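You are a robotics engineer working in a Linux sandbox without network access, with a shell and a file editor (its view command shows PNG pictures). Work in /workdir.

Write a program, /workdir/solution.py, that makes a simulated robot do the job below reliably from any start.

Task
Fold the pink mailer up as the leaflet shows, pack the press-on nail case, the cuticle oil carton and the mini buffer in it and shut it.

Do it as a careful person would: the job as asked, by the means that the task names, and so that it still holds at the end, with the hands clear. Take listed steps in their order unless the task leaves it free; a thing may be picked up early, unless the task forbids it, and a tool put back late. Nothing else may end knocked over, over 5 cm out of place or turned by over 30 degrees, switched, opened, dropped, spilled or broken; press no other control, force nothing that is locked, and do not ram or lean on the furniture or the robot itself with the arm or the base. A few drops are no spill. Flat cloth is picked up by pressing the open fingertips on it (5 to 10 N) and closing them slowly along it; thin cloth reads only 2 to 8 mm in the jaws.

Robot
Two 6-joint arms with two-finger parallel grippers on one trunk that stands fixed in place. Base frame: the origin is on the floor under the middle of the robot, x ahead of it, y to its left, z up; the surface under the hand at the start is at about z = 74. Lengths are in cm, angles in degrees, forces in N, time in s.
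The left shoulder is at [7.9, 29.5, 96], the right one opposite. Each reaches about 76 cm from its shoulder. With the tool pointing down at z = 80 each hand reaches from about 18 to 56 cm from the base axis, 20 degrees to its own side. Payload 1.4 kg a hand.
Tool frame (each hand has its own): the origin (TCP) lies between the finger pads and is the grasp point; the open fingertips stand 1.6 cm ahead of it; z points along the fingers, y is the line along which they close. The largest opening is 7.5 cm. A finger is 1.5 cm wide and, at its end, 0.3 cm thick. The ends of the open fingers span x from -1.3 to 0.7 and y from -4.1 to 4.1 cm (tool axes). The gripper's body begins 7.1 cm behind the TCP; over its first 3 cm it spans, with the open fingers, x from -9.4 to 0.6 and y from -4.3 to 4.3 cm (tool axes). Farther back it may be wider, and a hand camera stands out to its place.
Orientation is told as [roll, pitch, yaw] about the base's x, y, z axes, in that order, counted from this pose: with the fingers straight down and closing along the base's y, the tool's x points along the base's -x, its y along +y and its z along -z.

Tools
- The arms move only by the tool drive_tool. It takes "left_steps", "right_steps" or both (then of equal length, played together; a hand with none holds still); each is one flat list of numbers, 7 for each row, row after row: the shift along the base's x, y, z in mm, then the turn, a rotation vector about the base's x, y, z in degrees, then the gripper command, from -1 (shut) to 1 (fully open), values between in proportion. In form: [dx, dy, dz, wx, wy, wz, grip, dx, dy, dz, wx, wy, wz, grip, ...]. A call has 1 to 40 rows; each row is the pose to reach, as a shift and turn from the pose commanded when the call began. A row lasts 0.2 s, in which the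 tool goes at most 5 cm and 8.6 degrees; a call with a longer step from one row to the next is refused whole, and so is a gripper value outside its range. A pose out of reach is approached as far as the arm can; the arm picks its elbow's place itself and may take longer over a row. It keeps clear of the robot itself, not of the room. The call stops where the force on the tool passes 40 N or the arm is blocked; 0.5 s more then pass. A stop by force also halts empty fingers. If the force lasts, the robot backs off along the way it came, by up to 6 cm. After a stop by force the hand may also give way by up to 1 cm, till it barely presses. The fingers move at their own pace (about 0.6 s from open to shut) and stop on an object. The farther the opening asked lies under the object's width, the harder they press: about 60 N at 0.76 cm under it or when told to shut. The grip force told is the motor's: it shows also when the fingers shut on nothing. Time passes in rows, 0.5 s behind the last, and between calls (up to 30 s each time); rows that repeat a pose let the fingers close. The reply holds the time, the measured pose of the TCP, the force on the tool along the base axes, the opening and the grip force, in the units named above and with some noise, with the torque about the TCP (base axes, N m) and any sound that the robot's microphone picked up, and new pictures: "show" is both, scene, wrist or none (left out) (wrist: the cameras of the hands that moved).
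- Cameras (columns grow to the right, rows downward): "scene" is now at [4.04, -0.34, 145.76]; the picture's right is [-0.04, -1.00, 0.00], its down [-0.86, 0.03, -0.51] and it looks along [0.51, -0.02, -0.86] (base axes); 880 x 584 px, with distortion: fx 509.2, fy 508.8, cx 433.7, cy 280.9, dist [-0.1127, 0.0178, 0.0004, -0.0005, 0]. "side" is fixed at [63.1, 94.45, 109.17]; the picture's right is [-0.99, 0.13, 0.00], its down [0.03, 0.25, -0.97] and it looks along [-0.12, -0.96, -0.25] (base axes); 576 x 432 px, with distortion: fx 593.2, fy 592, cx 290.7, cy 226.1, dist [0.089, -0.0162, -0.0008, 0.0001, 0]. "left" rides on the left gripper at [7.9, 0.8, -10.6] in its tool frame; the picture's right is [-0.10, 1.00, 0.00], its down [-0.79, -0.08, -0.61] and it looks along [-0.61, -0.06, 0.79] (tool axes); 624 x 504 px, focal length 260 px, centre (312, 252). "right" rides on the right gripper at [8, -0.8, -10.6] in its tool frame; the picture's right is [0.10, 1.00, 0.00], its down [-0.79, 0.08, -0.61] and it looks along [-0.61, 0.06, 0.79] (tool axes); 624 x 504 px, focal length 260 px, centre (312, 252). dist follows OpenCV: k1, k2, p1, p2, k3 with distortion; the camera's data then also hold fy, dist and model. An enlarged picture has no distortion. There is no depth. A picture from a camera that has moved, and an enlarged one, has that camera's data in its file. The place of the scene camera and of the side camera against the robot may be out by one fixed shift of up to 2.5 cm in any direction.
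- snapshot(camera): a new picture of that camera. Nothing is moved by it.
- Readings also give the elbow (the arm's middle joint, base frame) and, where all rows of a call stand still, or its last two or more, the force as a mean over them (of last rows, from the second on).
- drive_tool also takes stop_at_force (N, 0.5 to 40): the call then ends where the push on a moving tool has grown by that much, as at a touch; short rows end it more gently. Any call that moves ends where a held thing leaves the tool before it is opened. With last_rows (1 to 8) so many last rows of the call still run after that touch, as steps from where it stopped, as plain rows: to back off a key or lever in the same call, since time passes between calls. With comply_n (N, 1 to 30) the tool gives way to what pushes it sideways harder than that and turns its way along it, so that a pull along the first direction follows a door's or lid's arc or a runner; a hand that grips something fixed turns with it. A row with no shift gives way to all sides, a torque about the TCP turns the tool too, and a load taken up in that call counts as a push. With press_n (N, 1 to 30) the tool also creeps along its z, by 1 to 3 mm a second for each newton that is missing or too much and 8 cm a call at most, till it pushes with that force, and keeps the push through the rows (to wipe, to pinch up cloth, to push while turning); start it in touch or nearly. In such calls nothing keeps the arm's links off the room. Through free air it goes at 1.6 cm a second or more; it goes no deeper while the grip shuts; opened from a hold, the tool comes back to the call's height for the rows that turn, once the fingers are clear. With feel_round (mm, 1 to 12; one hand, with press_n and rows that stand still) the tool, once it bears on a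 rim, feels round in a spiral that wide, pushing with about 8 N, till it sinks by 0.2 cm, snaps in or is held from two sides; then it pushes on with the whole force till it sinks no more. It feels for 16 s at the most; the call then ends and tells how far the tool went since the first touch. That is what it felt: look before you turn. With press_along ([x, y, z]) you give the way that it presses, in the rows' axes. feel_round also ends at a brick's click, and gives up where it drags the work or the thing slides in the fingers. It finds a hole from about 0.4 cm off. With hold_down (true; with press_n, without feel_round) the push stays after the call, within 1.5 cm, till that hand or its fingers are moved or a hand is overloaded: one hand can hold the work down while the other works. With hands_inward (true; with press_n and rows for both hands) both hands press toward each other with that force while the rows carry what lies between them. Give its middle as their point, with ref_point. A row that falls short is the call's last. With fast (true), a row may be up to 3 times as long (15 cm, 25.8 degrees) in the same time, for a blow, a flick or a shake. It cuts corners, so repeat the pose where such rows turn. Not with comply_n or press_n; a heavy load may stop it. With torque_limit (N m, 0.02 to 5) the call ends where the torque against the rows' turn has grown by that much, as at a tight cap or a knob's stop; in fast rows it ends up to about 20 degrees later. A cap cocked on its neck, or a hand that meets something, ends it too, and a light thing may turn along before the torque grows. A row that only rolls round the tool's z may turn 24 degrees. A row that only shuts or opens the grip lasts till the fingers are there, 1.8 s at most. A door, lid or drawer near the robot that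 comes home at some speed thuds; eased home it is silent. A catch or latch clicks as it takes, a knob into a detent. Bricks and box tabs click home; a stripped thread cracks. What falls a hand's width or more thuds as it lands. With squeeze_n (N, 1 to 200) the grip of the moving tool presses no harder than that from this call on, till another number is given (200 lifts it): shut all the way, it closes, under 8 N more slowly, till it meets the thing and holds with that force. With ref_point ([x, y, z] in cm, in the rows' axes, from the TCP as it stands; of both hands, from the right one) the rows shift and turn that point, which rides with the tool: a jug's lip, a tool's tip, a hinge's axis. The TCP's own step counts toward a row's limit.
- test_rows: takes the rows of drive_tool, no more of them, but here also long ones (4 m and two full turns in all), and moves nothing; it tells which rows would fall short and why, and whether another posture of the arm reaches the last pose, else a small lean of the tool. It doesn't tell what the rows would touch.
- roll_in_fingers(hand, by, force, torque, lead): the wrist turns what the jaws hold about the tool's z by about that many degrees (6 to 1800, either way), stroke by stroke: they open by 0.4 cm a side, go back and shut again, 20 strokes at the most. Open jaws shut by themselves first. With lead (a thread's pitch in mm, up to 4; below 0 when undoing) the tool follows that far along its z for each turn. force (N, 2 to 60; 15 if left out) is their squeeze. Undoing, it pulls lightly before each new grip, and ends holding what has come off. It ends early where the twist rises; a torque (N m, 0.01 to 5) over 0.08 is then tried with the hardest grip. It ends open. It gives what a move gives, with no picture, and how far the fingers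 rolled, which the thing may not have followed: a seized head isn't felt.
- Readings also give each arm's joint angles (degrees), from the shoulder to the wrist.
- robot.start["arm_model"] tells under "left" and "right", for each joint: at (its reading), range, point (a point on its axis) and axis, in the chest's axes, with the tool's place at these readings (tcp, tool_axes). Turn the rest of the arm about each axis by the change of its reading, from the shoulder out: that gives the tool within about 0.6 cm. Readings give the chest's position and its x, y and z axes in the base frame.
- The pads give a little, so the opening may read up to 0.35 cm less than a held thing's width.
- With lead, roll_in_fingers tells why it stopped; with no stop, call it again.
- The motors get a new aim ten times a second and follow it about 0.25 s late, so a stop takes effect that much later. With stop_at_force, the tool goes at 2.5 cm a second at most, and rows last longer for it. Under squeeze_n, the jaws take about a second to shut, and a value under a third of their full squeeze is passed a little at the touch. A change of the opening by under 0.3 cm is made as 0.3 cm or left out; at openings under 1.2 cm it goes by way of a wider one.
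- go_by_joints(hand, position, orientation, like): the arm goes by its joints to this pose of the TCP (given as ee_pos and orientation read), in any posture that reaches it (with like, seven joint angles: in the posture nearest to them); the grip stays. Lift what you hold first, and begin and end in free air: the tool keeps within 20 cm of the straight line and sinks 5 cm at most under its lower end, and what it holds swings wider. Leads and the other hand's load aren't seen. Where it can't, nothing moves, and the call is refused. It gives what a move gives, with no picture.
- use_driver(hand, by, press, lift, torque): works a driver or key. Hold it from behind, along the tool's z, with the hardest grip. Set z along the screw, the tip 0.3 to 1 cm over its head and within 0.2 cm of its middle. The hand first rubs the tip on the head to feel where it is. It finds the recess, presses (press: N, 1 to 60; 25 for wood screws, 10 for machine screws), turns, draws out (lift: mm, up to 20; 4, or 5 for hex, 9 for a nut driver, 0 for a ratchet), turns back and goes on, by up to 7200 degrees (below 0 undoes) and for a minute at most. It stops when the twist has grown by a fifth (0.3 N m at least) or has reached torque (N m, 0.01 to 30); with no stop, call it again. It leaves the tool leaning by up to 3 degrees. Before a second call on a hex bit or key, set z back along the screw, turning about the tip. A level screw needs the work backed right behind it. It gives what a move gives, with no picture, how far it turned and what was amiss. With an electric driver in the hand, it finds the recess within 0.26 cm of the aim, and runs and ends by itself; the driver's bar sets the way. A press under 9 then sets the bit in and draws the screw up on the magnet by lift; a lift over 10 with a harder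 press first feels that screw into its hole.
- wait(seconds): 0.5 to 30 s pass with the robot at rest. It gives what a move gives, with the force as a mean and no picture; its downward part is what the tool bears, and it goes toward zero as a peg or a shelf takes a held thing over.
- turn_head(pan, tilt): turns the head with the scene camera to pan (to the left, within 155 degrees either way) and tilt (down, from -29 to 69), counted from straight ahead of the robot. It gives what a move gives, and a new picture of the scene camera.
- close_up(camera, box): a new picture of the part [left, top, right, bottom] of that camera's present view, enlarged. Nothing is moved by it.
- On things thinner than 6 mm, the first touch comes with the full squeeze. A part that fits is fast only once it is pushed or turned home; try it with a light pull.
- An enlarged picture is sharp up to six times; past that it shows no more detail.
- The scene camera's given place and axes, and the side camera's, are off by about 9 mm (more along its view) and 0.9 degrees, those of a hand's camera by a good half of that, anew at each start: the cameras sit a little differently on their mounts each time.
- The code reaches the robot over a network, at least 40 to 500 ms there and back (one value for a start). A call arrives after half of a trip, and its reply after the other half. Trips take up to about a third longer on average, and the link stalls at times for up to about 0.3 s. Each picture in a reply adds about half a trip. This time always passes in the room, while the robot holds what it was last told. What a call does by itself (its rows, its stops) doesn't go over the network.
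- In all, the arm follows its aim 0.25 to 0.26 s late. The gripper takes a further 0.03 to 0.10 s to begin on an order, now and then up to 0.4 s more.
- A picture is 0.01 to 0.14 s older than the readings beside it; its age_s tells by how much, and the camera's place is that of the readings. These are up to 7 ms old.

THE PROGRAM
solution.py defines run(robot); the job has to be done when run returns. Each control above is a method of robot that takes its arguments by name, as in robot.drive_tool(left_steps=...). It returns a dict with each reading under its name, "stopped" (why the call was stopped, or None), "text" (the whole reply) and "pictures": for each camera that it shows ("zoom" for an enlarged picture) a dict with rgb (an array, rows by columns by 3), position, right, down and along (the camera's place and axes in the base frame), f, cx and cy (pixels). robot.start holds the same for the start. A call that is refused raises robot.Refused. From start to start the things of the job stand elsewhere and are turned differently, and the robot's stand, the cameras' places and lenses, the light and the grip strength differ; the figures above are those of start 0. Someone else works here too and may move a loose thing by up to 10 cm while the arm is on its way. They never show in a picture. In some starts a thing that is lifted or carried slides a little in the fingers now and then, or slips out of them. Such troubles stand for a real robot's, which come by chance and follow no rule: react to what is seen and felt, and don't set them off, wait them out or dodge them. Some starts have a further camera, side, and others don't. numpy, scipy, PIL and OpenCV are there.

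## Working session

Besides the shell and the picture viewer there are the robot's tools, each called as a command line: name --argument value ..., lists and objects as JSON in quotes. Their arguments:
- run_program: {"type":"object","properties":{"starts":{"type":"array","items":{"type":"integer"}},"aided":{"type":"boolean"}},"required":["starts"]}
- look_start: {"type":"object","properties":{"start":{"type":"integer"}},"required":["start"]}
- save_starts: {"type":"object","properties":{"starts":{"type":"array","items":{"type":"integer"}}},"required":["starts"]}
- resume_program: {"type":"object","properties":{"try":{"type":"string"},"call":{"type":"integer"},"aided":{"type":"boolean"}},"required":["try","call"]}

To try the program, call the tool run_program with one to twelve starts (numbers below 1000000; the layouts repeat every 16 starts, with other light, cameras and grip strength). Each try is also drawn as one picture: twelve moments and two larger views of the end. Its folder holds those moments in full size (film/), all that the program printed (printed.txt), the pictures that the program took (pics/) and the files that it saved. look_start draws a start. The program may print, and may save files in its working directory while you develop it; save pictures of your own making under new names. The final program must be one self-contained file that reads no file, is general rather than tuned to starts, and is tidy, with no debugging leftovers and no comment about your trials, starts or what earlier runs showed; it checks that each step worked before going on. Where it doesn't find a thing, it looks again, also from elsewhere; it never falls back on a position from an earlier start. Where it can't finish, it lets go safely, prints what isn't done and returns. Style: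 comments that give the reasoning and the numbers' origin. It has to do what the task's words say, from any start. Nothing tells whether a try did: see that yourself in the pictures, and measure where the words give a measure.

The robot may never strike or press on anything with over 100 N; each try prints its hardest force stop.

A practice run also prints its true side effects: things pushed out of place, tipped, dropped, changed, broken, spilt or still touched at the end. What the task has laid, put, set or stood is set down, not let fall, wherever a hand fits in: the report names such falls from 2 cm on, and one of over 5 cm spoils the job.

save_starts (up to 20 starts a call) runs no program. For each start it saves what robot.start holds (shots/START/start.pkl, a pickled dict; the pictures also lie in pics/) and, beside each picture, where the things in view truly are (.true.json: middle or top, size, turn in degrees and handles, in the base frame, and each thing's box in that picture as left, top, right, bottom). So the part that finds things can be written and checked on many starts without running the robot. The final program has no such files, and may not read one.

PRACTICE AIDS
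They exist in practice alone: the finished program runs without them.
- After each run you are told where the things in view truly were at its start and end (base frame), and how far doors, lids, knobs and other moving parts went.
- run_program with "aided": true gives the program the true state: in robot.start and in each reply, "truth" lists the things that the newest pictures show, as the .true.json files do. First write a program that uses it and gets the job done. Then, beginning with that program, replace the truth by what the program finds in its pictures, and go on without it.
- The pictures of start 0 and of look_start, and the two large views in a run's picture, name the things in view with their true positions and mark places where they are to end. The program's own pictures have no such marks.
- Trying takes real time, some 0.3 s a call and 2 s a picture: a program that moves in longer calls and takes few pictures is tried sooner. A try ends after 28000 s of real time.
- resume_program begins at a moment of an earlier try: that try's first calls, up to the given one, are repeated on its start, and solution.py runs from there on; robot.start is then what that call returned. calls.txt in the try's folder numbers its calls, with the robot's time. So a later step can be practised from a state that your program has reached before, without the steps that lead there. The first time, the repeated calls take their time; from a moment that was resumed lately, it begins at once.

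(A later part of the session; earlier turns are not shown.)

```bash
cd /workdir/src; cat f_plan.py g_ways.py
```

```text
# ---------------------------------------------------------------- planning

ROOMY = 2.5                                      # more clearance than this is no better
CHEST = vec(-50, -50, 79.5), vec(16.1, 50, 85.4)  # the plate under the arms, which the robot guards
PARKED = {name: fk(name, vec(-70, 10, 85, 70, 90, 0)) for name in HANDS}  # out at the sides, out of the head's view
# A hand is steered by its fingertips, so a gap counts for more there than at the wrist. They may touch what they work on.
WORTH = np.r_[np.interp(BALLS[:, 2], (-8, 1.6), (1, 3)), np.ones(9)]
AT_WORK = np.r_[np.where(BALLS[:, 2] > -3, 9, 0), np.zeros(9)]


def ball_gaps(X, r, Y, s):
    """The least gap between each set of balls X[i] and the balls Y."""
    squares = dot(X, X)[..., None] + dot(Y, Y) - 2 * X @ Y.T
    return (np.sqrt(np.maximum(squares, 0)) - s - r[:, None]).min((-1, -2))


def commanded(hand, P, R, push):
    """The poses by which the command leads a pushing hand. It is these that the robot keeps clear of its other arm."""
    q = ik(hand, P, R)[0]
    return fk(hand, q + give(hand, q, push + 0 * P))


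class Space:
    """Where an arm may be: inside its limits, and clear of robot, table, mailer and whatever else stands there."""

    def __init__(self):
        self.things = []
        self.skew = {name: np.eye(3) for name in HANDS}

    def reach(self, hand, P, R, push=ZERO):
        """The room to the joints' limits, 5 degrees to the cm. It is the command, which leads a pushing hand, that must be in reach."""
        q, margin, _ = ik(hand, P, self.skew[hand].T @ R)
        if push.any():
            q = q + give(hand, q, push + 0 * P)
            margin = np.minimum(margin, np.minimum(q - RANGES[:, 0], RANGES[:, 1] - q).min(-1) + 2)
        return (margin - 3) / 5

    def room(self, hand, P, R, jaws, mailer, touching=(), other=None):
        """The clearance of poses in cm."""
        X, r, _ = body(hand, P, R, jaws)
        gap = X[..., 2] - TABLE + AT_WORK * ('table' in touching)
        for name in PANELS:
            # Panels that lie flat are part of the table.
            if mailer.outline(name)[:, 2].max() > TABLE + 0.7:
                gap = np.minimum(gap, mailer.gap(name, X) + AT_WORK * (name in touching))
        off = np.maximum(CHEST[0] - X, X - CHEST[1])
        far = np.min([norm(np.maximum(off, 0)) + np.minimum(off.max(-1), 0)] + [thing.gap(X) for thing in self.things], 0)
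        room = np.minimum(np.minimum((gap - r) * WORTH, far - r).min(-1), self.reach(hand, P, R))
        return room if other is None else np.minimum(room, ball_gaps(X, r, *other) - 1)

    def rate(self, hand, steps, touching, other=None):
        """The least clearance along the steps for each of the choices that they hold."""
        room = np.minimum(np.min([self.reach(hand, step.p, step.R, step.push) for step in steps], 0), ROOMY)
        for step in steps:
            i = np.flatnonzero(room > -0.5)
            room[i] = np.minimum(room[i], self.room(hand, step.p[i], step.R[i], step.jaws, step.mailer, touching, other))
        return room

    def route(self, hand, start, goal, jaws, mailer, other, touching=()):
        """Poses that lead from one pose to another through free air, and their least clearance."""
        def lifted(pose, rise, back):
            p, R = pose
            return [(p + rise * k * (UP * (1 - back) - R[:, 2] * back), R) for k in (.25, .5, .75, 1)]
        lifts = [(0, 0), (4, 0), (4, 1), (9, 0), (9, 1)]
        vias = list(product((0, 6, 13, 22), (0, 0.35, 0.75)))
        parked, best = ik(hand, *PARKED[hand])[0], None
        for first, last, (rise, inward) in sorted(product(lifts, lifts, vias), key=lambda c: c[0][0] + c[1][0] + c[2][0] + 25 * c[2][1]):
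            up, down = lifted(start, *first), lifted(goal, *last)[::-1]
            a, b = ik(hand, *up[-1])[0], ik(hand, *down[0])[0]
            p, R = fk(hand, (a + b) / 2 * (1 - inward) + parked * inward)
            via, k = ik(hand, p + rise * UP, R)[0], np.linspace(0, 1, 2 + int(np.abs(b - a).max() / 7 + rise / 2 + 10 * inward))[:, None]
            poses = up + list(zip(*fk(hand, a + (b - a) * k + 4 * k * (1 - k) * (via - (a + b) / 2)))) + down + [goal]
            P, R = map(np.array, zip(*poses))
            room = self.room(hand, P, R, jaws, mailer, touching, other)
            # The ends are as close to things as the work needs; from there the clearance has to grow.
            wanted = np.min([np.full(len(P), 2.0)] + [room[i] + 0.3 * norm(P - P[i]) for i in (0, -1)], 0)
            lack = (wanted - room).max() + max(0.0, -room.min())
            if best is None or lack < best[0] - 0.1:
                best = lack, poses, room.min()
            if best[0] < 0.25:
                break
        return best[1:]


def turns(out, leans, tilts, twists):
    """Tool axes in the mailer's frame, and a cost: leaning toward out and along the crease, closing along out."""
    out = vec(*out, 0)
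    lean, tilt, twist = vec(list(product(leans, tilts, twists))).T
    along = np.cross(UP, out)
    R = spin(np.outer(lean, along)) @ spin(np.outer(tilt, out)) @ spin(np.outer(twist, UP)) @ axes(-UP, along)
    return R, np.abs(lean - leans[0]) / 80 + np.abs(tilt) / 80 + np.abs(wrap(twist, 180)) / 200


def leaning(leans, headings=8, rolls=12):
    """Tool axes that lean by these angles in every direction and are rolled every way, and their leans."""
    lean, heading, roll = vec([c for c in product(leans, np.arange(headings) * 360 / headings, np.arange(rolls) * 360 / rolls)
                               if c[0] or not c[1]]).T
    return spin(arm_plane(heading)[0] * lean[:, None]) @ spin(np.outer(roll, UP)) @ axes(-UP, vec(1, 0, 0)), lean


class Way:
    """A piece of work and the ways to do it. steps(mailer, turn, spot) gives its poses, for one choice or for many."""

    def __init__(self, steps, turned, spots, touching, cost=0.0):
        self.steps, self.touching = steps, touching
        self.turn, self.cost = np.repeat(turned[0], len(spots), 0), np.repeat(turned[1], len(spots)) + cost
        self.spot = np.tile(vec(spots), (len(turned[0]), 1))


class Plan:
    """One way, the hand that takes it, and the other hand's hold."""

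    def __init__(self, way, i, hand, hold, room, score):
        self.way, self.i, self.hand, self.hold, self.room, self.score = way, i, hand, hold, room, score

    def steps(self, mailer):
        return list(self.way.steps(mailer, self.way.turn[self.i], self.way.spot[self.i]))


def alone(space, mailer, way, hand, other, like=None):
    """The best way for one hand beside the balls of the other arm, with the tool turned much like a given one."""
    steps = list(way.steps(mailer, way.turn, way.spot))
    room = space.rate(hand, steps, way.touching, other)
    score = room - way.cost - (0 if like is None else norm(rotvec(steps[0].R @ like.T)) / 60)
    i = np.argmax(np.where(room > 0, score, room - 99))
    return Plan(way, i, hand, None, room[i], score[i])


def choose(space, mailer, ways, holds, held=None):
    """The best pair of a way to work and a hold for the other hand. held is a hold that a hand has already."""
    best = None
    for way, hand in product(ways, HANDS):
        steps = list(way.steps(mailer, way.turn, way.spot))
        room = space.rate(hand, steps, way.touching)
        order = [i for i in np.argsort(way.cost - room)[:25] if room[i] > -0.5]
        if not order or (best and room[order[0]] - way.cost[order[0]] <= best.score):
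            continue
        if not holds:
            best = Plan(way, order[0], hand, None, room[order[0]], room[order[0]] - way.cost[order[0]])
            continue
        other, states, options = OTHER[hand], [step.mailer for step in (steps[0], steps[len(steps) // 2], steps[-1])], []
        for hold in holds:
            first, second, *_, last = hold.steps(mailer, hold.turn, hold.spot)
            rooms = space.rate(other, [first, second] + [last._replace(mailer=state) for state in states], hold.touching)
            costs = hold.cost - 0.8 * (np.arange(len(rooms)) == held.i if held and held.way is hold and held.hand == other else 0)
            options += [(rooms[j], costs[j], hold, j, last.p[j], last.R[j], last.jaws) for j in np.argsort(costs - rooms)[:400] if rooms[j] > -0.5]
        if not options:
            continue
        rooms, costs, kinds, numbers, P, R, jaws = map(np.array, zip(*options))
        Y, s, _ = body(other, P, R, jaws)
        for i in order:
            bound = np.minimum(rooms, room[i]) - costs - way.cost[i]
            j = np.flatnonzero(bound > (best.score + 0.05 if best else -9))
            if len(j):
                poses = [(step.p[i], step.R[i], step.jaws) for step in steps[:-1:2] + steps[-1:]]
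                poses += [(*commanded(hand, step.p[i], step.R[i], (step.push + 0 * step.p)[i]), step.jaws) for step in steps[-1:2:-2]]
                X = np.concatenate([body(hand, *pose)[0][::2] for pose in poses])
                gaps = np.minimum(ball_gaps(np.float32(Y[j]), s, np.float32(X), np.resize(s[::2], len(X))) - 1.2, np.minimum(rooms[j], room[i]))
                k = np.argmax(gaps - costs[j])
                score = gaps[k] - costs[j[k]] - way.cost[i]
                if not best or score > best.score:
                    best = Plan(way, i, hand, Plan(kinds[j[k]], numbers[j[k]], other, None, gaps[k], 0), gaps[k], score)
    return best


# ---------------------------------------------------------------- ways to handle card

SWEEP_JAWS = 3.5
ROCK = 16
GRIP_OF_TABLE = 0.65  # friction of card on the table, from the force while dragging
# Places on the free edges for a finger, clear of the thumb notch and of the tabs.
EDGE = {'front': [(u, -12.2) for u in (-4, 4)],
        **{'inner' + side: [(s * 22.85, 0)] for side, s in SIGN.items()},
        **{'wing' + side: [(s * 14, 19)] for side, s in SIGN.items()}}


def press_on(spots, force=22, drag_to=None):
    """Shut fingertips stand on card that lies on the table, to hold it or to drag it along."""
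    def steps(mailer, turn, spot):
        R = mailer.R @ turn
        p = mailer.on('base', spot, CARD / 2) - R[..., 2] * TIP + corner_drop(R)
        yield Step(p + 4 * UP, R, 0, ZERO, mailer)
        yield Step(p + UP, R, 0, ZERO, mailer)
        yield Step(p, R, 0, -force * UP, mailer)
        for k in () if drag_to is None else (0, 0.5, 1):
            shift = drag_to.centre - mailer.centre
            yield Step(p + k * shift, R, 0, force * (GRIP_OF_TABLE * unit(shift) - UP), mailer.moved(mailer.centre + k * shift, mailer.yaw))
    R, lean = leaning((0, 11, 22, 32))
    return Way(steps, (R, 0.7 * (lean / 32) ** 2), spots, ('table',))


def rock_back():
    """Shut fingertips press on the raised lid. The mailer rocks about its back crease, and what lay flat leaves the table."""
    def steps(mailer, turn, spot):
        R, rocked = mailer.R @ turn, mailer.but(base=ROCK)
        offset = corner_drop(R) - R[..., 2] * TIP
        yield Step(mailer.on('lid', spot, CARD / 2) + offset + 3 * UP, R, 0, ZERO, mailer)
        yield Step(mailer.on('lid', spot, CARD / 2) + offset, R, 0, ZERO, mailer)
        yield Step(rocked.on('lid', spot, CARD / 2) + offset, R, 0, ZERO, rocked)
    R, lean = leaning((0, 11, 22, 32))
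    return Way(steps, (R, lean / 100), [(0, 19), (0, 16.5)], ('lid',))


def flip_up(name, force):
    """The outer finger's pad slides against a flat edge, bears hard on it, and carries it up by friction."""
    def steps(mailer, turn, spot):
        R, out = mailer.R @ turn, mailer.crease(name)[1]
        offset = corner_drop(R) - fingertip(R, WIDE, out) - CARD / 2 * UP
        p = mailer.on(name, spot) * (1, 1, 0) + (TABLE + CARD / 2) * UP + offset
        yield Step(p + out + 4 * UP, R, WIDE, ZERO, mailer)
        yield Step(p + out + 0.8 * UP, R, WIDE, ZERO, mailer)
        yield Step(p + out, R, WIDE, -5 * UP, mailer)
        yield Step(p, R, WIDE, -5 * UP - force * out, mailer)
        for angle, share in ((16, 1), (30, 1), (45, 0.8), (60, 0.4)):
            state = mailer.but(**{name: angle})
            yield Step(state.on(name, spot) + offset, R, WIDE, -share * force * out, state)
    # The least lean that keeps the inner finger off the card: the edge slips sooner with more.
    return Way(steps, turns(PANELS[name][2], (6.5,), (0, -12, 12, -24, 24, -34, 34), (0, 180)), EDGE[name], ('table', name))


def bearing(mailer, name, spot, R, depth, jaws):
    """Where the TCP is when the outer finger bears on a panel's outer face, so far in from its free edge.

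    While the panel is flatter than the finger, it is the edge that lies on the finger.
    """
    edge, out = mailer.on(name, spot, -CARD / 2), mailer.crease(name)[1]
    along, face = mailer.across(name)
    finger = -R[..., 2]
    return edge - depth * np.where(dot(finger, face)[..., None] > 0, finger, along) - fingertip(R, jaws, out)


def sweep_over(name, bend, length, rest):
    """The outer finger goes under a raised panel, leaning, and comes upright as it pushes the panel round its level crease.

    Upright, it keeps its height however the load makes the soft wrist lag.
    """
    def steps(mailer, turn, spot):
        rest, (crease, out, up) = mailer.angle[name], mailer.crease(name)
        jaws = SWEEP_JAWS if rest > 5 else WIDE
        mailer = mailer if rest > 5 else mailer.but(**{name: 17})
        width = dot(mailer.on(name, spot) - crease, mailer.across(name)[0])[..., None]

        def turned(angle):
            return rot(np.cross(up, out), np.interp(angle, (35, 80), (27, 0))) @ mailer.R @ turn
        R = turned(rest)
        bite = np.clip((mailer.on(name, spot)[..., 2:] - TABLE - 0.3 - corner_drop(R)[..., 2:]) / -R[..., 2:, 2], 0, 1.8)
        p, down = bearing(mailer, name, spot, R, bite, jaws), 4 * (bite < 1.8)
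        yield Step(p + 2 * out + 4 * UP, R, jaws, ZERO, mailer)
        yield Step(p + 2 * out, R, jaws, -down * UP, mailer)
        yield Step(p + 0.1 * UP, R, jaws, -6 * out * (rest > 5), mailer)
        for angle in [a for a in (25, 45, 65, 85, 110, 132) if mailer.angle[name] + 7 < a < bend - 10] + [bend]:
            state, depth = mailer.but(**{name: angle}), np.interp(angle, (110, 132), (2, 1.4))
            along, face = state.across(name)
            # A flat edge stays on the finger by friction, which takes a push toward the crease.
            push = face * crease_torque(length, angle, rest) / (width - depth * (angle > 80)) - along * np.interp(angle, (35, 80), (6, 0))
            yield Step(bearing(state, name, spot, turned(angle), depth, SWEEP_JAWS), turned(angle), SWEEP_JAWS, push, state)
    # Under a low edge there is no room for a slanting fingertip.
    tilts, twists = ((0, -15, 15), (0, 180)) if rest < 20 else ((0, -18, 18, -32, 32), (0, 180, 20, -20, 160, 200))
    return Way(steps, turns(PANELS[name][2], (6, 15, -3), tilts, twists), EDGE[name], ('table', name))


def roll_over(side):
    """The inner finger carries a side flap up and over; the outer one comes down behind the outer wall and backs it."""
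    outer, top, inner = (name + side for name in ('outer', 'top', 'inner'))

    def steps(mailer, turn, spot):
        out, mailer = mailer.crease(outer)[1], mailer.but(back=90)
        # Angles of the outer wall and of the two creases of its top together, as equally stiff creases share a push.
        for k, (wall, fold) in enumerate([(6, 10), (25, 25), (45, 42), (68, 58), (84, 75), (88, 100), (90, 125), (90, 150)]):
            state, slope = mailer.but(**{outer: wall, top: fold / 2, inner: fold / 2}), wall + fold
            R = rot(np.cross(UP, out), np.interp(slope, (50, 125), (34, 0))) @ mailer.R @ turn
            # It ends off the middle, so that the finger's heel is clear of the walls.
            v = np.interp(slope, (16, 160), (0, 2)) * turn[..., 1, :1]
            edge, (along, face) = state.on(inner, spot + v * (0, 1), -CARD / 2), state.across(inner)
            tip = edge - np.where(dot(R[..., 2], face)[..., None] < 0, -(2.0 if k == 0 else 2.8) * R[..., 2] - 0.6 * out, 1.9 * along - 0.15 * out)
            jaws = 0 if slope < 130 else min(WIDE, dot(state.crease(top)[0] - state.on(inner, (SIGN[side] * 21, 0)), out) + np.interp(fold, (100, 150), (3, 0.6)))
            p = tip - fingertip(R, jaws, -out)
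            if k == 0:
                yield Step(p + 2.5 * out + 4 * UP, R, 0, ZERO, mailer)
                yield Step(p + 2.5 * out, R, 0, ZERO, mailer)
            yield Step(p, R, jaws, face * crease_torque(11, fold / 2) / 4.2 * (fold < 120), state)
        # The tabs only reach their slots when the fingers squeeze close to them.
        state = mailer.but(**{outer: 90, top: 90, inner: 90})
        yield Step(state.on(outer, (SIGN[side] * 11.3, 0) + v * (0, 1), 0.35) - TIP * R[..., 2], R, 2.6, ZERO, state)
    return Way(steps, turns(PANELS[outer][2], (0,), (0, -15, 15, -28, 28), (0, 180)), EDGE[inner], ('table', outer, top, inner, 'fear' + side, 'bear' + side))


def swing_in(name, bend):
    """Shut fingers reach down beside an upright ear and push it round its crease."""
    (s, _), (_, t) = PANELS[name][2], PANELS[PANELS[name][0]][2]

    def steps(mailer, turn, spot):
        R, rest = mailer.R @ turn, mailer.angle[name]
        for k, angle in enumerate(np.linspace(rest - 18, bend, 3 + int((bend - rest) / 20))):
            state = mailer.but(**{name: angle})
            p, face = state.on(name, spot) - TIP * R[..., 2], state.across(name)[1]
            # The fingers widen upward, so it may be the ear's top edge that meets them first.
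            outside, over = state.beside(name, p[..., None, :] + BALLS[:FINGER_BALLS, :3] @ np.swapaxes(R, -1, -2))
            p = p - face * np.where(outside < 0, over + BALLS[:FINGER_BALLS, 3] + CARD / 2, 0).max(-1)[..., None]
            if k == 0:
                yield Step(p + 5 * UP, R, 0, ZERO, mailer)
            yield Step(p, R, 0, crease_torque(5.65, max(angle, rest), rest) / 3.8 * face, state if k else mailer)
    R, lean = leaning((0, 12, 24, 36, 48))
    heel = atan2(t * R[:, 1, 0], -s * R[:, 0, 0])
    keep = np.abs(heel + 15) < 80
    spots = [(s * 12.8, 19.3)] if 'wing' in name else [(s * 13.5, t * 8.9), (s * 14, t * 9.4)]
    return Way(steps, (R[keep], (lean / 40 + np.abs(heel + 15) / 120)[keep]), spots, (name,))


def pinch(mailer, name, turn, spot):
    """The pose of a hand whose fingertips reach to a spot of a panel; turn is given in the panel's frame."""
    R = mailer.frame(name)[0] @ turn
    return mailer.on(name, spot, 0.35 * name.startswith('outer')) - TIP * R[..., 2], R


def in_plane(out, slants):
    """Tool axes, in a panel's frame, that come over its edge on one side and close on its faces, and their cost."""
    out = vec(*out, 0)
    slant, side = vec(list(product(slants, (1, -1)))).T
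    return spin(np.outer(slant, UP)) @ axes(-out + 0 * side[:, None], np.outer(side, np.cross(UP, out))), np.abs(slant) / 100


def take_wall(name, out, spots, goal=None):
    """An upright wall is pinched from above, to keep it and the mailer in place or to slide them to a goal."""
    def steps(mailer, turn, spot):
        p, R = pinch(mailer, name, turn, spot)
        yield Step(p - 6 * R[..., 2], R, 3, ZERO, mailer)
        yield Step(p, R, 3, ZERO, mailer)
        yield Step(p, R, 0, ZERO, mailer)
        for k in () if goal is None else np.linspace(0, 1, 7):
            state = mailer.moved(mailer.centre + k * (goal.centre - mailer.centre), mailer.yaw + k * (goal.yaw - mailer.yaw))
            yield Step(*pinch(state, name, turn, spot), 0, -2 * UP, state)
    layers = [layer + name[-1] for layer in ('top', 'inner', 'fear', 'bear') if name.startswith('outer')]
    return Way(steps, in_plane(out, (0, -15, 15, -30, 30, -45, 45)), spots, (name, *layers))


def take_ear(side):
    """A back ear is pinched and drawn down onto the base, which sets the back wall upright and holds the mailer."""
    name = 'bear' + side

    def steps(mailer, turn, spot):
        p, R = pinch(mailer, name, turn, spot)
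        yield Step(p - 5 * R[..., 2], R, 2.6, ZERO, mailer)
        yield Step(p, R, 2.6, ZERO, mailer)
        for k in (0, 0.5, 1):
            state = mailer.but(**{n: (1 - k) * mailer.angle[n] + k * 90 for n in ('back', name)})
            yield Step(*pinch(state, name, turn, spot), 0, -10 * k * UP, state)
    return Way(steps, in_plane((0, 1), (0, -12, 12, -24, 24, -36, 36)), [(SIGN[side] * 13, 8.3)], (name, 'fear' + side))


def carry(name, out, slants, spots, goals, askew=0):
    """A panel is pinched and taken through goals, each a few angles of the creases that it hangs on."""
    def steps(mailer, turn, spot):
        before, mailer = mailer, mailer.but(**{name: mailer.angle[name] + askew})
        p, R = pinch(mailer, name, turn, spot)
        yield Step(p - 5.5 * R[..., 2], R, 4.5 + abs(askew) / 10, ZERO, before)
        yield Step(p, R, 4.5 + abs(askew) / 10, ZERO, before)
        yield Step(p, R, 0, ZERO, mailer)
        for goal in goals:
            for k in (1 / 3, 1 / 2, 1):
                mailer = mailer.but(**{n: (1 - k) * mailer.angle[n] + k * a for n, a in goal.items()})
                yield Step(*pinch(mailer, name, turn, spot), 0, ZERO, mailer)
    return Way(steps, in_plane(out, slants), spots, (name,))


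def hem(name):
    """Open jaws slide over a rim of the lid. One finger lays the flap over, and then they squeeze the fold flat."""
    out = vec(PANELS[name][2])

    def steps(mailer, turn, spot):
        R, rest = mailer.frame('lid')[0] @ turn, mailer.angle[name]
        for away, over, jaws, flap in ((4.8, 0.5, 5, rest), (2.3, 0.5, 5, rest), (-1, 0.5, 5, 112), (-1.7, 1.2, 3.6, 122), (-3, 1.2, 3.2, 137),
                                       (-3.1, 0.3, 0, 172), (-2.7, 2.7, WIDE, 96), (3.3, 2.7, WIDE, 96)):
            push = -5 * mailer.crease(name)[1] * (away < 0 < jaws < WIDE)
            yield Step(mailer.on('lid', spot + away * out, over) - TIP * R[..., 2], R, jaws, push, mailer.but(**{name: flap}))
    spots = [(u, 23.6) for u in (-3, 0, 3)] if name == 'tuck' else [(8.73 * out[0], 18.5)]
    return Way(steps, in_plane(out, (0, -15, 15, -30, 30, -45, 45)), spots, (name, 'lid'))


def press_top(side, force, leans):
    """Shut fingertips stand on a finished side wall."""
    def steps(mailer, turn, spot):
        R = mailer.R @ turn
        p = mailer.on('base', spot, 6.3 + CARD / 2) - R[..., 2] * TIP + corner_drop(R)
        yield Step(p + 3 * UP, R, 0, ZERO, mailer)
        yield Step(p + UP, R, 0, ZERO, mailer)
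        yield Step(p, R, 0, -force * UP, mailer)
    return Way(steps, turns((SIGN[side], 0), leans, (0, -15, 15, -30, 30), range(0, 360, 30)), [(SIGN[side] * 9.47, 0)],
               [layer + side for layer in ('outer', 'top', 'inner', 'fear', 'bear', 'wing')])


def astride(state, turn, lean, jaws, depth, force):
    """Jaws astride the ridge between lid and tuck flap, with the rear fingertip on the lid so far from that ridge."""
    R = rot(-state.u, lean) @ state.R @ turn
    return Step(state.on('lid', (0, 23.6 - depth), -CARD / 2) - fingertip(R, jaws, state.v), R, jaws, force * state.across('lid')[1], state)


def tuck_in():
    """One finger lowers the lid, and the other keeps the tuck flap bent so that it passes inside the front wall."""
    def steps(mailer, turn, spot):
        rest = mailer.angle['lid']
        for k, lid in enumerate(np.linspace(rest, max(rest, 45), 5)):
            lean, tuck = np.interp(lid, (-30, 45), (42, 0)), mailer.angle['tuck'] + 3 * k
            # By the law of sines, both fingertips touch at this depth.
            scale = 4.4 / cos(lid + lean)
            step = astride(mailer.but(lid=lid, tuck=tuck), turn, lean, scale * sin(tuck) + CARD, scale * sin(tuck + lid + lean - 90), min(k, 2))
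            if k == 0:
                yield step._replace(p=step.p - 6 * step.R[..., 2])
                yield step._replace(p=step.p - 2 * step.R[..., 2])
            yield step
        # From here on the fingertips stick where they are: the jaws' opening sets the flap, and the tool turns with the lid.
        on_flap, on_lid = np.reshape(spot, (-1, 2))[0]
        along, across = on_lid + on_flap * cos(122), on_flap * sin(122)
        for lid in (48, 56, 63, 69):
            yield astride(mailer.but(lid=lid, tuck=126), turn, 90 - lid - atan2(across, along), np.hypot(along, across) + CARD, on_lid, 3)
        for lid, lean, force in ((76, -16, 3), (82, -5, 4), (91, 6, 8)):
            yield astride(mailer.but(lid=lid, tuck=178 - lid), turn, lean, on_lid + 0.6, on_lid, force)
    return Way(steps, turns((0, 1), (0,), (0, -15, 15, -28, 28), (0, 180)), [(4.4, 5.2)], ('tuck', 'lid', 'front'))


def z_fold(bend, wing, lid):
    """The right wing, pinched, carries the lid's crease round the back wall's arc while the lid keeps its slope."""
    def steps(mailer, turn, spot):
        p, R = pinch(mailer, 'wingR', turn, spot)
        yield Step(p - 5 * R[..., 2], R, 3.5, ZERO, mailer)
        yield Step(p, R, 3.5, ZERO, mailer)
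        rest = mailer.angle['back']
        for back in np.linspace(rest, bend, 8):
            slope = np.interp(back, (rest, rest + 30, bend), (rest + mailer.angle['lid'], lid - 12, lid))
            state = mailer.but(back=back, lid=slope - back, wingR=np.interp(back, (rest, rest + 30), (mailer.angle['wingR'], wing)))
            # A push along the wall holds the base down and takes torque off the pinch.
            force, (along, face) = (crease_torque(19, back, rest) + crease_torque(17.5, max(back - slope, 0))) / 6.3, state.across('back')
            yield Step(*pinch(state, 'wingR', turn, spot), 0, force * (face - 0.5 * along), state)
    return Way(steps, in_plane((1, 0), (0, -15, 15, -30, 30, -45, 45)), [(10.6, 18.5)], ('wingR',), abs(wing - 80) / 60 + abs(lid - 40) / 60)


ON_BASE = press_on(list(product((-7, -3.5, 0, 3.5, 7), (-3, 0, 3))))
ON_LID = press_on(list(product((-4, 0, 3), (10, 15, 19))))


BY_BACK = press_on(list(product((0, 2, 4, 6), (-2,))))
BY_FRONT = press_on(list(product((-3, 0, 3), (0, 2.5))), 17)
AWAY_FROM = {side: press_on(list(product(s * vec(-6, -3, 0), (-2, 0, 2))), 16) for side, s in SIGN.items()}
AT_SIDE = {side: take_wall('outer' + side, (s, 0), [(s * 12.6, v) for v in (-2, 0, 2)]) for side, s in SIGN.items()}
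AT_FRONT = take_wall('front', (0, -1), [(u, -8.6) for u in (-6.5, -4, 4, 6.5)])

SLANTS = (0, -15, 15, -30, 30, -45, 45)
BEND_TUCK = carry('tuck', (0, 1), SLANTS, [(u, 25.6) for u in (-4, 0, 4)], [{'lid': -85, 'tuck': 140}, {'lid': -55, 'tuck': 78}], 25)
ROLL_WING = {side: carry('wing' + side, (s, 0), s * vec(15, 30, 45, 60), [(s * 11.2, 19), (s * 11.2, 18)], [{'wing' + side: 125}, {'wing' + side: 70}], 20) for side, s in SIGN.items()}
ON_TOP = {side: press_top(side, 14, (30, 40)) for side in SIGN}
```

```bash
cd /workdir/src; cat h_job.py i_fold.py z_debug.py x1.py x2.py lib.py fmap.py sub.py
```

```text
# ---------------------------------------------------------------- working with two hands

class Bench:
    """Both hands at the mailer: looking, getting about, and holding it down."""

    def __init__(self, robot):
        self.rig, self.space = Rig(robot), Space()
        self.hands = self.rig.hands
        self.mailer, self.held = None, None

    def balls(self, name, pad=0.0):
        hand = self.hands[name]
        X, r, _ = body(name, *hand.pose, hand.opening)
        return X, r + pad

    def hand_view(self, name):
        hand, picture = self.hands[name], self.rig.picture(name)
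        p, R = hand.raw
        if hand.opening > 6 and len(hand.mounts) < 7:
            hand.mounts += [d for d in [mount_error(picture, p, R, hand.opening)] if d is not None]
        place = picture['position'] + R @ np.median(hand.mounts or [np.zeros(3)], 0)
        picture = {**picture, 'position': hand.pose[0] + hand.turn @ (place - p),
                   **{k: hand.turn @ picture[k] for k in ('right', 'down', 'along')}}
        own = list(zip(*self.balls(name, 0.45)))[:len(BALLS) - 4]
        return View(picture, hand.pose[0], own + list(zip(*self.balls(OTHER[name], 1.3))))

    def look(self, name, **creases):
        """Put a hand's pose right by what its camera shows of the mailer, and measure creases."""
        hand, view = self.hands[name], self.hand_view(name)
        self.mailer, found, _ = fit(view, self.mailer, turn=2.5, shift=0.6, **creases)
        hand.shift, hand.turn = hand.shift + view.shift, view.turn @ hand.turn
        return found

    def travel(self, name, p, R, jaws, touching=()):
        hand = self.hands[name]
        for _ in range(2):
            slim = min(jaws, hand.jaws)
            poses, room = self.space.route(name, hand.aim, (p, R), slim, self.mailer, self.balls(OTHER[name]), touching)
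            if room > -0.3 and self.rig.move(name, [Step(*pose, slim) for pose in poses] + [Step(jaws=jaws)], stride=3.5):
                return
            if not self.held or self.held.hand == name:
                self.park(OTHER[name])
        raise Failed(f'the {name} hand found no free way')

    def park(self, name):
        if norm(self.hands[name].aim[0] - PARKED[name][0]) > 5:
            poses, _ = self.space.route(name, self.hands[name].aim, PARKED[name], WIDE, self.mailer, self.balls(OTHER[name]))
            self.rig.move(name, [Step(*pose) for pose in poses] + [Step(jaws=WIDE)], stride=3.5)

    def approach(self, plan):
        """Bring a hand to the first step of a plan. Its jaws stay open until its camera's mount is known."""
        step = plan.steps(self.mailer)[0]
        self.travel(plan.hand, step.p, step.R, WIDE if len(self.hands[plan.hand].mounts) < 3 else step.jaws)

    def hold(self, plan):
        self.approach(plan)
        self.look(plan.hand)
        if not plan.steps(self.mailer)[0].jaws:
            self.touch_down(plan.hand, *plan.steps(self.mailer)[1:3])
        else:
            steps = self.grip(plan, plan.way.touching[0])
            self.rig.move(plan.hand, steps[1:], stride=0.8)
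            self.mailer = steps[-1].mailer
            self.note('held', plan.hand)
        self.held = plan

    def touch_down(self, name, over, pressing):
        """Meet the table at 2 cm a second, for a faster touch is a blow, and then press."""
        self.rig.move(name, [over])
        return (self.rig.move(name, [pressing._replace(push=-6 * UP)], stride=0.4)
                and self.rig.move(name, [pressing], stride=0.8))

    def feel_table(self, name, level=TABLE):
        """A fingertip that presses on something tells its own height better than the camera does."""
        hand = self.hands[name]
        p, R = hand.pose
        error = level - (p + fingertip(R, hand.opening, -UP) - corner_drop(R))[2]
        hand.shift = hand.shift + np.clip(error, -0.6, 0.6) * UP

    def let_go(self):
        if self.held:
            name, pinched, self.held = self.held.hand, self.held.steps(self.mailer)[0].jaws, None
            p, R = self.hands[name].pose
            if pinched:
                self.rig.move(name, [Step(p, R), Step(jaws=3)], rest=3)
                self.rig.go(name, p - 6 * R[:, 2])
            else:
                self.rig.move(name, [Step(p + 0.5 * UP, R), Step(p + 4 * UP)])

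    def plan(self, ways, holds):
        self.space.skew = {name: hand.turn for name, hand in self.hands.items()}
        plan = choose(self.space, self.mailer, ways, holds, self.held)
        if not plan or plan.room < 0:
            raise Failed('the hands have no room')
        return plan

    def prepare(self, ways, holds):
        """Choose how to do a piece of work, hold the mailer for it, and bring the working hand over its start."""
        plan = self.plan(ways, holds)
        old, new = self.held, plan.hold
        if not (old and new and (old.way, old.i, old.hand) == (new.way, new.i, new.hand)):
            self.let_go()
            self.park(plan.hand if new else OTHER[plan.hand])
            if new:
                self.hold(new)
        self.approach(plan)
        return plan


class Folder(Bench):
    """Bending the creases."""

    def bent(self, **bends):
        self.mailer = self.mailer.but(**{name: np.sign(a) * springs_back_to(abs(a)) for name, a in bends.items()})

    def drag(self, goal):
        plan = self.prepare([press_on(list(product((-5, 0, 5), (-3, 3, 9))), 12, goal)], [])
        self.look(plan.hand)
        steps = plan.steps(self.mailer)
        self.touch_down(plan.hand, *steps[1:3])
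        self.rig.move(plan.hand, steps[3:], stride=1.5)
        self.note('dragged', plan.hand)
        self.held, self.mailer = plan, steps[-1].mailer
        self.let_go()
        self.look(plan.hand)

    def flip(self, name, holds, force=9):
        plan = self.prepare([flip_up(name, force)], holds)
        rig, side, out = self.rig, plan.hand, self.mailer.crease(name)[1]
        self.look(side)
        rig.move(side, plan.steps(self.mailer)[1:2])
        self.look(side)
        steps = plan.steps(self.mailer)
        rig.settle(side, steps[1], tries=1)
        rig.go(OTHER[side], push=-20 * UP + 0.5 * force * out)
        rig.move(side, steps[2:], stride=0.35)
        self.note('up', side, OTHER[side])
        rig.move(side, [Step(steps[-1].p + 4 * out), Step(steps[0].p + out + 2 * UP)])
        rig.go(OTHER[side], push=-20 * UP)
        self.bent(**{name: 50})
        self.look(side, **{name: 15})

    def beside_edge(self, plan):
        """Stand a finger on the table, or at the height of a raised edge, just outside that edge."""
        steps = plan.steps(self.mailer)
        self.rig.move(plan.hand, [steps[0], Step(steps[1].p + 0.8 * UP)])
        self.rig.move(plan.hand, steps[1:2], stride=0.35)
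        if steps[1].push.any():
            self.feel_table(plan.hand)
            self.rig.move(plan.hand, [Step(steps[1].p + 0.1 * UP)])
        return steps

    def get_under(self, way, holds):
        """One hand rocks the mailer back, the other puts a finger under a flat panel, and the first holds the base."""
        rig, plan = self.rig, self.plan([way], holds)
        side, other, start = plan.hand, plan.hold.hand, plan.steps(self.mailer)[2]
        rock = alone(self.space, self.mailer, rock_back(), other, body(side, start.p, start.R, WIDE)[:2], plan.hold.steps(self.mailer)[0].R)
        print('   rock', rock.room, rock.way.spot[rock.i])
        self.let_go()
        self.park(side)
        self.approach(rock)
        self.look(other, back=5, lid=8)
        self.approach(plan)
        self.look(side)
        steps, rocking = self.beside_edge(plan), rock.steps(self.mailer)
        rig.move(other, rocking[1:], stride=0.5)
        rig.settle(other, rocking[-1])
        self.note('rocked', side, other)
        rig.move(side, steps[2:3], stride=0.7)
        rig.settle(side, steps[2])
        self.note('in', side, other)
        rig.move(other, rocking[1::-1], stride=0.7)
        self.note('down', side, other)
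        self.hold(plan.hold)
        self.note('held', side, other)
        self.mark('held')
        return plan, steps

    def sweep(self, way, name, holds):
        rig = self.rig
        if self.mailer.angle[name] > 5:
            plan = self.prepare([way], holds)
            self.look(plan.hand, **{name: 8})
            steps = self.beside_edge(plan)
        else:
            plan, steps = self.get_under(way, holds)
        side = plan.hand
        rig.go(OTHER[side], push=-17 * UP + 4 * self.mailer.crease(name)[1])
        rig.move(side, steps[2:3], stride=0.35, rest=2)
        self.note('under', side)
        rig.follow(side, steps[2:])
        self.note('swept', side)
        self.bent(**{name: steps[-1].mailer.angle[name]})
        # Back the way it came, until the panel has stopped following.
        back = [Step(step.p, step.R) for step in steps[-2:1:-1] if step.mailer.angle[name] > self.mailer.angle[name] - 15]
        rig.move(side, back + [Step(back[-1].p + 4 * self.mailer.across(name)[0])])
        self.look(side, **{name: 12})

    def back_wall(self, bend):
        plan = self.prepare([z_fold(bend, wing, lid) for wing in (80, 65) for lid in (35, 50)], [BY_BACK])
        rig, side = self.rig, plan.hand
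        self.look(side, wingR=8)
        steps = plan.steps(self.mailer)
        rig.move(side, steps[:2])
        rig.settle(side, steps[1])
        rig.go(side, jaws=0)
        self.note('pinched', side)
        self.mark('pinched')
        # From here on the path is that of the spot and the turn at which the jaws did close.
        (p, R), (Q, t) = self.hands[side].pose, self.mailer.frame('wingR')
        turn, spot = Q.T @ R, ((p + TIP * R[:, 2] - t) @ Q)[:2]
        steps = list(plan.way.steps(self.mailer, turn, spot))[2:]
        rig.go(OTHER[side], push=-21 * UP + 5 * self.mailer.v)
        for step in steps[1:-1]:
            rig.move(side, [step], stride=0.8)
            self.trace(side, step, 0, 0)
        rig.follow(side, steps[-2:])
        self.note('carried', side, OTHER[side])
        self.bent(back=bend, lid=steps[-1].mailer.angle['lid'])
        p, R = pinch(self.mailer, 'wingR', turn, spot)
        rig.move(side, [steps[-2]._replace(push=ZERO), Step(p, R)], stride=1.5)
        rig.go(side, jaws=3.5)
        rig.go(side, p - 6 * R[:, 2])
        self.look(side, back=8, lid=12, wingR=10)

    def grip(self, plan, name):
        """Close on a panel. Gives the rest of the plan's steps for the spot and the turn at which the jaws did close."""
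        rig, side, steps = self.rig, plan.hand, plan.steps(self.mailer)
        rig.move(side, steps[:2])
        rig.settle(side, steps[1])
        rig.go(side, jaws=0)
        self.note('pinched', side)
        (p, R), (Q, t) = self.hands[side].pose, steps[2].mailer.frame(name)
        return list(plan.way.steps(self.mailer, Q.T @ R, ((p + TIP * R[:, 2] - t) @ Q)[:2]))[2:]

    def swing(self, name, bend, holds):
        plan = self.prepare([swing_in(name, bend)], holds)
        rig, side, wall = self.rig, plan.hand, PANELS[name][0]
        self.look(side, **{name: 8, wall: 4})
        steps = plan.steps(self.mailer)
        rig.move(side, steps[:2], stride=1.5)
        rig.follow(side, steps[1:], pace=1.8, most=2)
        self.note('swung', side)
        self.bent(**{name: bend})
        back = [Step(step.p) for step in steps[-2:1:-1] if step.mailer.angle[name] > self.mailer.angle[name] - 30]
        rig.move(side, back + [Step(back[-1].p + 5 * UP)], stride=1.5)
        self.look(side, **{name: 12, wall: 4})


    def side_wall(self, side, holds):
        plan = self.prepare([roll_over(side)], holds)
        rig, name, other = self.rig, plan.hand, self.hands[OTHER[plan.hand]]
        self.look(name)
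        steps = plan.steps(self.mailer)
        rig.move(name, steps[:2], stride=1.2)
        (p, R), Q, pivot = other.aim, rot(-SIGN[side] * self.mailer.v, 8), self.mailer.at(-SIGN[side] * 9.82, 0)
        rig.go(other.name, pivot + Q @ (p - pivot), Q @ R, push=-5 * UP, stride=1)
        self.note('lifted', name, other.name)
        rig.move(name, steps[2:3], stride=0.7)
        rig.settle(name, steps[2])
        rig.go(other.name, p, R, push=-10 * UP, stride=0.7)
        self.note('under', name, other.name)
        rig.follow(name, steps[2:7], pace=2)
        self.look(name, **{n + side: 8 for n in ('outer', 'top', 'inner')})
        rig.follow(name, steps[6:-1], pace=2, most=3)
        self.note('over', name, other.name)
        self.mark('over')
        rig.move(name, steps[-1:], stride=0.4)
        rig.settle(name, steps[-1])
        rig.go(name, jaws=0, rest=3)
        self.note('squeezed', name, other.name)
        rig.go(name, squeeze_n=10, rest=2)
        rig.go(name, push=-14 * UP, stride=1)
        rig.move(name, steps[-1:], squeeze_n=200, rest=2)
        rig.go(name, steps[-1].p - 7 * steps[-1].R[:, 2])
        self.look(name, **{n + side: 8 for n in ('outer', 'top', 'inner')})


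    def place(self, goal):
        plan = self.plan([take_wall('front', (0, -1), AT_FRONT.spot[:4], goal)], [])
        self.let_go()
        self.park(OTHER[plan.hand])
        self.hold(plan)
        self.let_go()
        self.look(plan.hand)


    def press_tabs(self, side):
        plan = self.prepare([press_top(side, 14, (0, 15))], [])
        self.look(plan.hand)
        steps = plan.steps(self.mailer)
        self.rig.move(plan.hand, steps[1:2])
        self.rig.settle(plan.hand, steps[1], within=0.12)
        self.touch_down(plan.hand, *steps[1:3])
        self.note('pressed', plan.hand)
        self.rig.move(plan.hand, steps[1::-1])

    def fold(self, way, name, holds):
        plan = self.prepare([way], holds)
        rig, side = self.rig, plan.hand
        self.look(side, **{'lid': 8, name: 8})
        steps = self.grip(plan, name)
        for step in steps[1:]:
            rig.move(side, [step], stride=1.2)
            self.note('', side)
        rig.go(side, jaws=4.5, rest=2)
        rig.go(side, steps[-1].p - 6 * steps[-1].R[:, 2])
        self.mailer = steps[-1].mailer
        self.look(side, **{'lid': 8, name: 8})


    def hem(self, name, holds):
        plan = self.prepare([hem(name)], holds)
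        rig, hand = self.rig, plan.hand
        self.look(hand, **{'lid': 8, name: 8})
        steps = plan.steps(self.mailer)
        rig.move(hand, steps[:2])
        rig.settle(hand, steps[1])
        rig.follow(hand, steps[1:-3], pace=1.5, most=3)
        rig.go(hand, jaws=0, rest=3)
        self.note('squeezed', hand)
        # The wing springs up between the fingers and would wedge in jaws that are not wide open.
        rig.move(hand, steps[-2:-1], stride=0.8, rest=2)
        rig.move(hand, steps[-1:])
        self.look(hand, **{'lid': 8, name: 8})

    def shut(self):
        plan = self.prepare([tuck_in()], [])
        rig, hand = self.rig, plan.hand
        self.look(hand, lid=8, tuck=8)
        steps = plan.steps(self.mailer)
        rig.move(hand, steps[:2], stride=1)
        rig.settle(hand, steps[1])
        rig.move(hand, steps[2:7], stride=0.8)
        self.mailer = steps[6].mailer
        self.look(hand, lid=8, tuck=10)
        (p, R), jaws = self.hands[hand].pose, self.hands[hand].opening - CARD
        tuck, slope = self.mailer.angle['tuck'], np.degrees(np.arccos(abs(R[:, 1] @ self.mailer.across('lid')[0])))
        spot = jaws * sin(vec(slope, tuck - slope)) / sin(tuck)
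        print(spot, self.mailer.beside('lid', p + fingertip(R, jaws, self.mailer.v)))
        for step in list(plan.way.steps(self.mailer, plan.way.turn[plan.i], spot))[7:]:
            rig.move(hand, [step], stride=0.8)
            self.trace(hand, step, 0, 0)
        self.note('tucked', hand)
        self.mark('tucked')
import pickle, time
np.set_printoptions(precision=1, suppress=True, linewidth=200)
RESUME=None
SHORT={'fw':'front','bw':'back','lfe':'fearL','rfe':'fearR','lbe':'bearL','rbe':'bearR','low':'outerL','row':'outerR','lwt':'topL','rwt':'topR','liw':'innerL','riw':'innerR','l':'lid','llw':'wingL','rlw':'wingR','tf':'tuck'}
class Spy:
    def __init__(s,robot):
        s._r=robot; s.n=0; s.T={}; s.start=robot.start; s.Refused=robot.Refused; s.take(robot.start)
    def take(s,r):
        for t in r.get('truth',[]): s.T[t['name']]=t
    def __getattr__(s,k):
        f=getattr(s._r,k)
        def call(**kw):
            s.n+=1; r=f(**kw); s.take(r)
            ex=' / '.join(l for l in r['text'].split('\n') if not l.startswith(('t:','left_','right_','chest','head pan','left joints allow','right joints allow','picture','truth','stops so far')) and l.strip())
            if ex and k!='snapshot' and not ('press_n' in kw and len(ex)<0): print('   >>',s.n,ex[:230])
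            return r
        return call
def holds_table():
    return {**{k:v for k,v in globals().items() if isinstance(v,Way)},**{k+n:w for k,v in globals().items() if isinstance(v,dict) for n,w in v.items() if isinstance(w,Way)}}
class Debug:
    TRUTH=True; PICS=True
    def __init__(s,robot):
        st=pickle.loads(RESUME) if RESUME else None
        if st: robot.start.update({k:v for k,v in st['reply'].items() if k not in robot.start})
        s.spy=Spy(robot); super().__init__(s.spy); s.log={}; s.old={}; s.t0=time.time(); s.rig.trace=s.trace
        if st:
            s.spy.n=st['n']; s.spy.T={**st['T'],**s.spy.T}
            for h in HANDS: s.hands[h].__dict__.update(st['hands'][h])
            s.mailer=Mailer(*st['mailer'][:2],**st['mailer'][2]); s.old=dict(s.mailer.angle)
            if st['held']: s.held=Plan(holds_table().get(st['held'][0]) or take_wall('front',(0,1),[(0,0)]),*st['held'][1:],None,1,0)
            for k,v in st.get('more',{}).items(): setattr(s,k,v)
            s.space.things=[globals()[c].__new__(globals()[c]) for c,d in st.get('things',[])]
            for t,(c,d) in zip(s.space.things,st.get('things',[])): t.__dict__.update(d)
    def true(s):
        T=s.spy.T; m=T['pink mailer']
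        return Mailer(m['centre'],m['yaw'],**{SHORT[''.join(w[0] for w in n.split()[2:])]:t['now'] for n,t in T.items() if 'now' in t and n.startswith('pink mailer')})
    def mark(s,tag=''):
        M=s.mailer; names={id(v):k for k,v in holds_table().items()}
        s.log[s.spy.n]=pickle.dumps(dict(n=s.spy.n,T=s.spy.T,hands={h:dict(s.hands[h].__dict__) for h in HANDS},mailer=(M.centre,M.yaw,M.angle),
            held=s.held and (names.get(id(s.held.way)),s.held.i,s.held.hand),things=[(type(t).__name__,t.__dict__) for t in s.space.things],
            more={k:v for k,v in s.__dict__.items() if isinstance(v,(int,float,str,np.ndarray)) and k not in ('t0','TRACE')},
            reply={h+k:v for h in HANDS for k,v in (('_ee_pos',s.hands[h].raw[0]),('_orientation',(0,0,0)),('_opening',0),('_ft_force',(0,0,0)))}))
        pickle.dump(s.log,open('state.pkl','wb')); print(f'== MARK {s.spy.n} {tag} ({time.time()-s.t0:.0f}s)')
    def changes(s):
        M=s.true(); d={k:round(v) for k,v in M.angle.items() if abs(v-s.old.get(k,0))>1.5}; s.old.update(d); t=s.spy.T['pink mailer']['tilt']
        return f"{M.centre[:2]}{M.yaw:.0f}{f' TILT {t}' if t else ''} "+' '.join(f'{k}={v}' for k,v in d.items())
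    def note(s,tag,*hs):
        if s.PICS: s.rig.picture('scene')
        M=s.true()
        print(' ',s.spy.n,tag,s.changes(),*[f"{h[0]}{M.local(s.tip(h))} o{s.hands[h].opening} F{(s.hands[h].force@M.R).round()}" for h in hs])
    TRACE=False
    def trace(s,name,step,lag,extra):
        if not s.TRACE: return
        s.rig.picture(name); H=s.hands[name]; T=s.true(); k=[k for k in PANELS if abs(step.mailer.angle[k]-s.mailer.angle[k])>1 or abs(T.angle[k]-s.mailer.angle[k])>8]
        t=s.spy.T['pink mailer']['tilt']; print('   ',*[f'{n[:2]}{step.mailer.angle[n]:.0f}/{T.angle[n]:.0f}' for n in k],f'T{t}' if t else '',f'l{lag:.1f} F'+','.join(f'{v:.0f}' for v in H.force@T.R))
    def tip(s,h):
        p,R=s.hands[h].pose; return p+fingertip(R,s.hands[h].opening,-UP)
    def draw(s,view,M):
        im=view.rgb[...,::-1].copy(); im[view.blind>0]//=2
        i,X,px,N,rim=view.edges(M)
        for p,r in zip(px,rim): cv2.circle(im,tuple(np.int32(p*16)),16,(0,140,0) if r else (200,0,0),-1,cv2.LINE_AA,4)
        cv2.imwrite(f'fit{s.spy.n:03d}.jpg',im)
    def look(s,name,**creases):
        if not s.TRUTH: return super().look(name,**creases)
        hand,view=s.hands[name],s.hand_view(name); s.mailer=s.true()
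        M,found,left=fit(view,s.mailer,turn=2.5,shift=.6,**creases); s.draw(view,M)
        hand.shift,hand.turn=hand.shift+view.shift,view.turn@hand.turn
        if creases or found<.6: print(f'  {s.spy.n} look {name[0]} q{found:.2f} fix{hand.shift}{rotvec(hand.turn).round()}',*[f'{k}~{M.angle[k]:.0f}' for k in creases],s.changes())
        return found
    def travel(s,name,p,R,jaws,touching=()):
        room=s.space.route(name,s.hands[name].aim,(p,R),min(jaws,s.hands[name].jaws),s.mailer,s.balls(OTHER[name]),touching)[1]
        if room<0.8: print(f'  {s.spy.n} route {name} room {room:.1f}')
        return super().travel(name,p,R,jaws,touching)
    def plan(s,ways,holds):
        plan=super().plan(ways,holds); M=s.mailer
        def say(pl):
            R=M.R.T@pl.steps(M)[-1].R; return f'{pl.hand} spot{pl.way.spot[pl.i]} z{R[:,2]} x{R[:,0]}'
        print(f'  {s.spy.n} PLAN room {plan.room:.1f}',say(plan),'| hold',plan.hold and say(plan.hold)); return plan
class Tray:
    def gap(s,X):
        off=np.maximum(vec(41,8,60)-X,X-vec(58,31,76.2)); return norm(np.maximum(off,0))+np.minimum(off.max(-1),0)
class Job(Debug,Folder): pass
class Tray:
    def gap(s,X):
        off=np.maximum(vec(41,8,60)-X,X-vec(58,31,76.2)); return norm(np.maximum(off,0))+np.minimum(off.max(-1),0)
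def run(robot):
    j=Job(robot); rig=j.rig; j.space.things=[Tray()]; H=j.hands['right']
    j.TRACE=True
    rig.go('right',H.pose[0]+14*UP,stride=1); j.look('right',lid=8,tuck=8); j.mark('again')
    j.shut()
    for F in (15,25): rig.go('right',push=-F*UP,stride=.8); j.note('F','right')
    rig.go('right',H.pose[0]+10*UP,stride=.6); j.note('left','right')
class Job(Debug,Folder): pass
def run(robot):
    j=Job(robot); rig=j.rig; H=j.hands['right']; M=j.mailer
    for F in (14,20,28): rig.go('right',push=-F*UP,stride=.8); j.note('F','right')
    rig.go('right',H.pose[0]+13*UP,stride=.6); j.note('left','right')
    j.look('right',lid=8,tuck=8); M=j.mailer
    if M.angle['lid']>80: return
    R=H.pose[1]; p=M.at(0,-1,6.8)-fingertip(R,0,M.v)
    rig.move('right',[Step(p+9*UP,R,0),Step(p,push=-10*UP)],stride=.7); j.note('outside','right'); rig.go('right',p+14*UP,stride=.7)
    j.look('right',lid=8,tuck=8); j.mark('again'); j.TRACE=True
    j.shut()
    for F in (15,25): rig.go('right',push=-F*UP,stride=.8); j.note('F','right')
    rig.go('right',H.pose[0]+10*UP,stride=.6); j.note('left','right')
import glob as _g, json, os, sys, time, pickle
for _f in sorted(_g.glob('/workdir/src/[a-p]_*.py')): exec(compile(open(_f).read(), _f, 'exec'))
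np.set_printoptions(precision=2, suppress=True, linewidth=200)
def load(f):
    p=json.load(open(f[:-4]+'.json'))
    for k in ('position','right','down','along','dist'):
        if k in p: p[k]=vec(p[k])
    p['rgb']=cv2.imread(f)[...,::-1].copy(); return p
def sheet(ims,cols,w=None,out='/workdir/v/m.png'):
    sys.path.append('/workdir/dev'); from mont import mont; mont(ims,cols,w or ims[0].shape[1],out)
def why(S,M,way,top=3,hands=HANDS):
    steps=list(way.steps(M,way.turn,way.spot))
    for h in hands:
        rows=[]
        for i in range(len(way.turn)):
            c={}
            for k,st in enumerate(steps):
                X,r,m=body(h,st.p[i],st.R[i],st.jaws); q=ik(h,st.p[i],st.R[i])[0]; lim=np.minimum(q-RANGES[:,0],RANGES[:,1]-q)
                d={('J%d'%(lim.argmin()+1) if lim.min()<=m+1e-6 else 'reach'):((m-3)/5,'')}
                off=np.maximum(CHEST[0]-X,X-CHEST[1])
                G={'chest':norm(np.maximum(off,0))+np.minimum(off.max(-1),0),'table':X[:,2]-TABLE+AT_WORK*('table' in way.touching)}
                G.update({'thing%d'%n:t.gap(X) for n,t in enumerate(S.things)})
                G.update({n:(st.mailer.gap(n,X)+AT_WORK*(n in way.touching)-r)*WORTH+r for n in PANELS if st.mailer.outline(n)[:,2].max()>TABLE+.5})
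                for n,g in G.items(): b=(g-r).argmin(); d[n]=((g-r)[b],str(BALLS[b,:3].round()).replace('. ',' ') if b<len(BALLS) else 'arm')
                for n,(v,b) in d.items():
                    if n not in c or v<c[n][0]: c[n]=(v,k,b)
            w=sorted(c.items(),key=lambda e:e[1][0])[:3]; rows.append((w[0][1][0],i,w))
        for v,i,w in sorted(rows,key=lambda e:-e[0])[:top]:
            R=M.R.T@steps[1].R[i]; print('  ',h[0],i,'z',R[:,2].round(1),'x',R[:,0].round(1),way.spot[i],*[f'{n} {a:.1f}@{k}{b}' for n,(a,k,b) in w])
from lib import *
from multiprocessing import Pool
def cell(a):
    op,x,y,yaw=a; ang,ways,holds=OPS[op]
    p=choose(Space(),Mailer((x,y),yaw,**ang),ways,holds)
    return '  .  ' if not p or p.room<0 else f'{p.hand[0]}{p.room:.1f} '
def show(ops,xs,ys,yaws):
    global OPS; OPS=ops
    with Pool(2) as P:
        for op in ops:
            t=time.time(); keys=[(op,x,y,w) for x in xs for w in yaws for y in ys]; r=dict(zip(keys,P.map(cell,keys)))
            print(op,f'{(time.time()-t)/len(keys)*2:.2f}s  y',ys,'yaws',yaws)
            for x in xs: print(' ',x,' | '.join(''.join(r[op,x,y,w] for y in ys) for w in yaws))
def sub(f,a,b):
    s=open(f).read(); assert s.count(a)==1,(f,a,s.count(a)); open(f,'w').write(s.replace(a,b))
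def cut(f,a,z,b):
    s=open(f).read(); i=s.index(a); k=s.index(z,i+1) if z else len(s); open(f,'w').write(s[:i]+b+s[k:])
```

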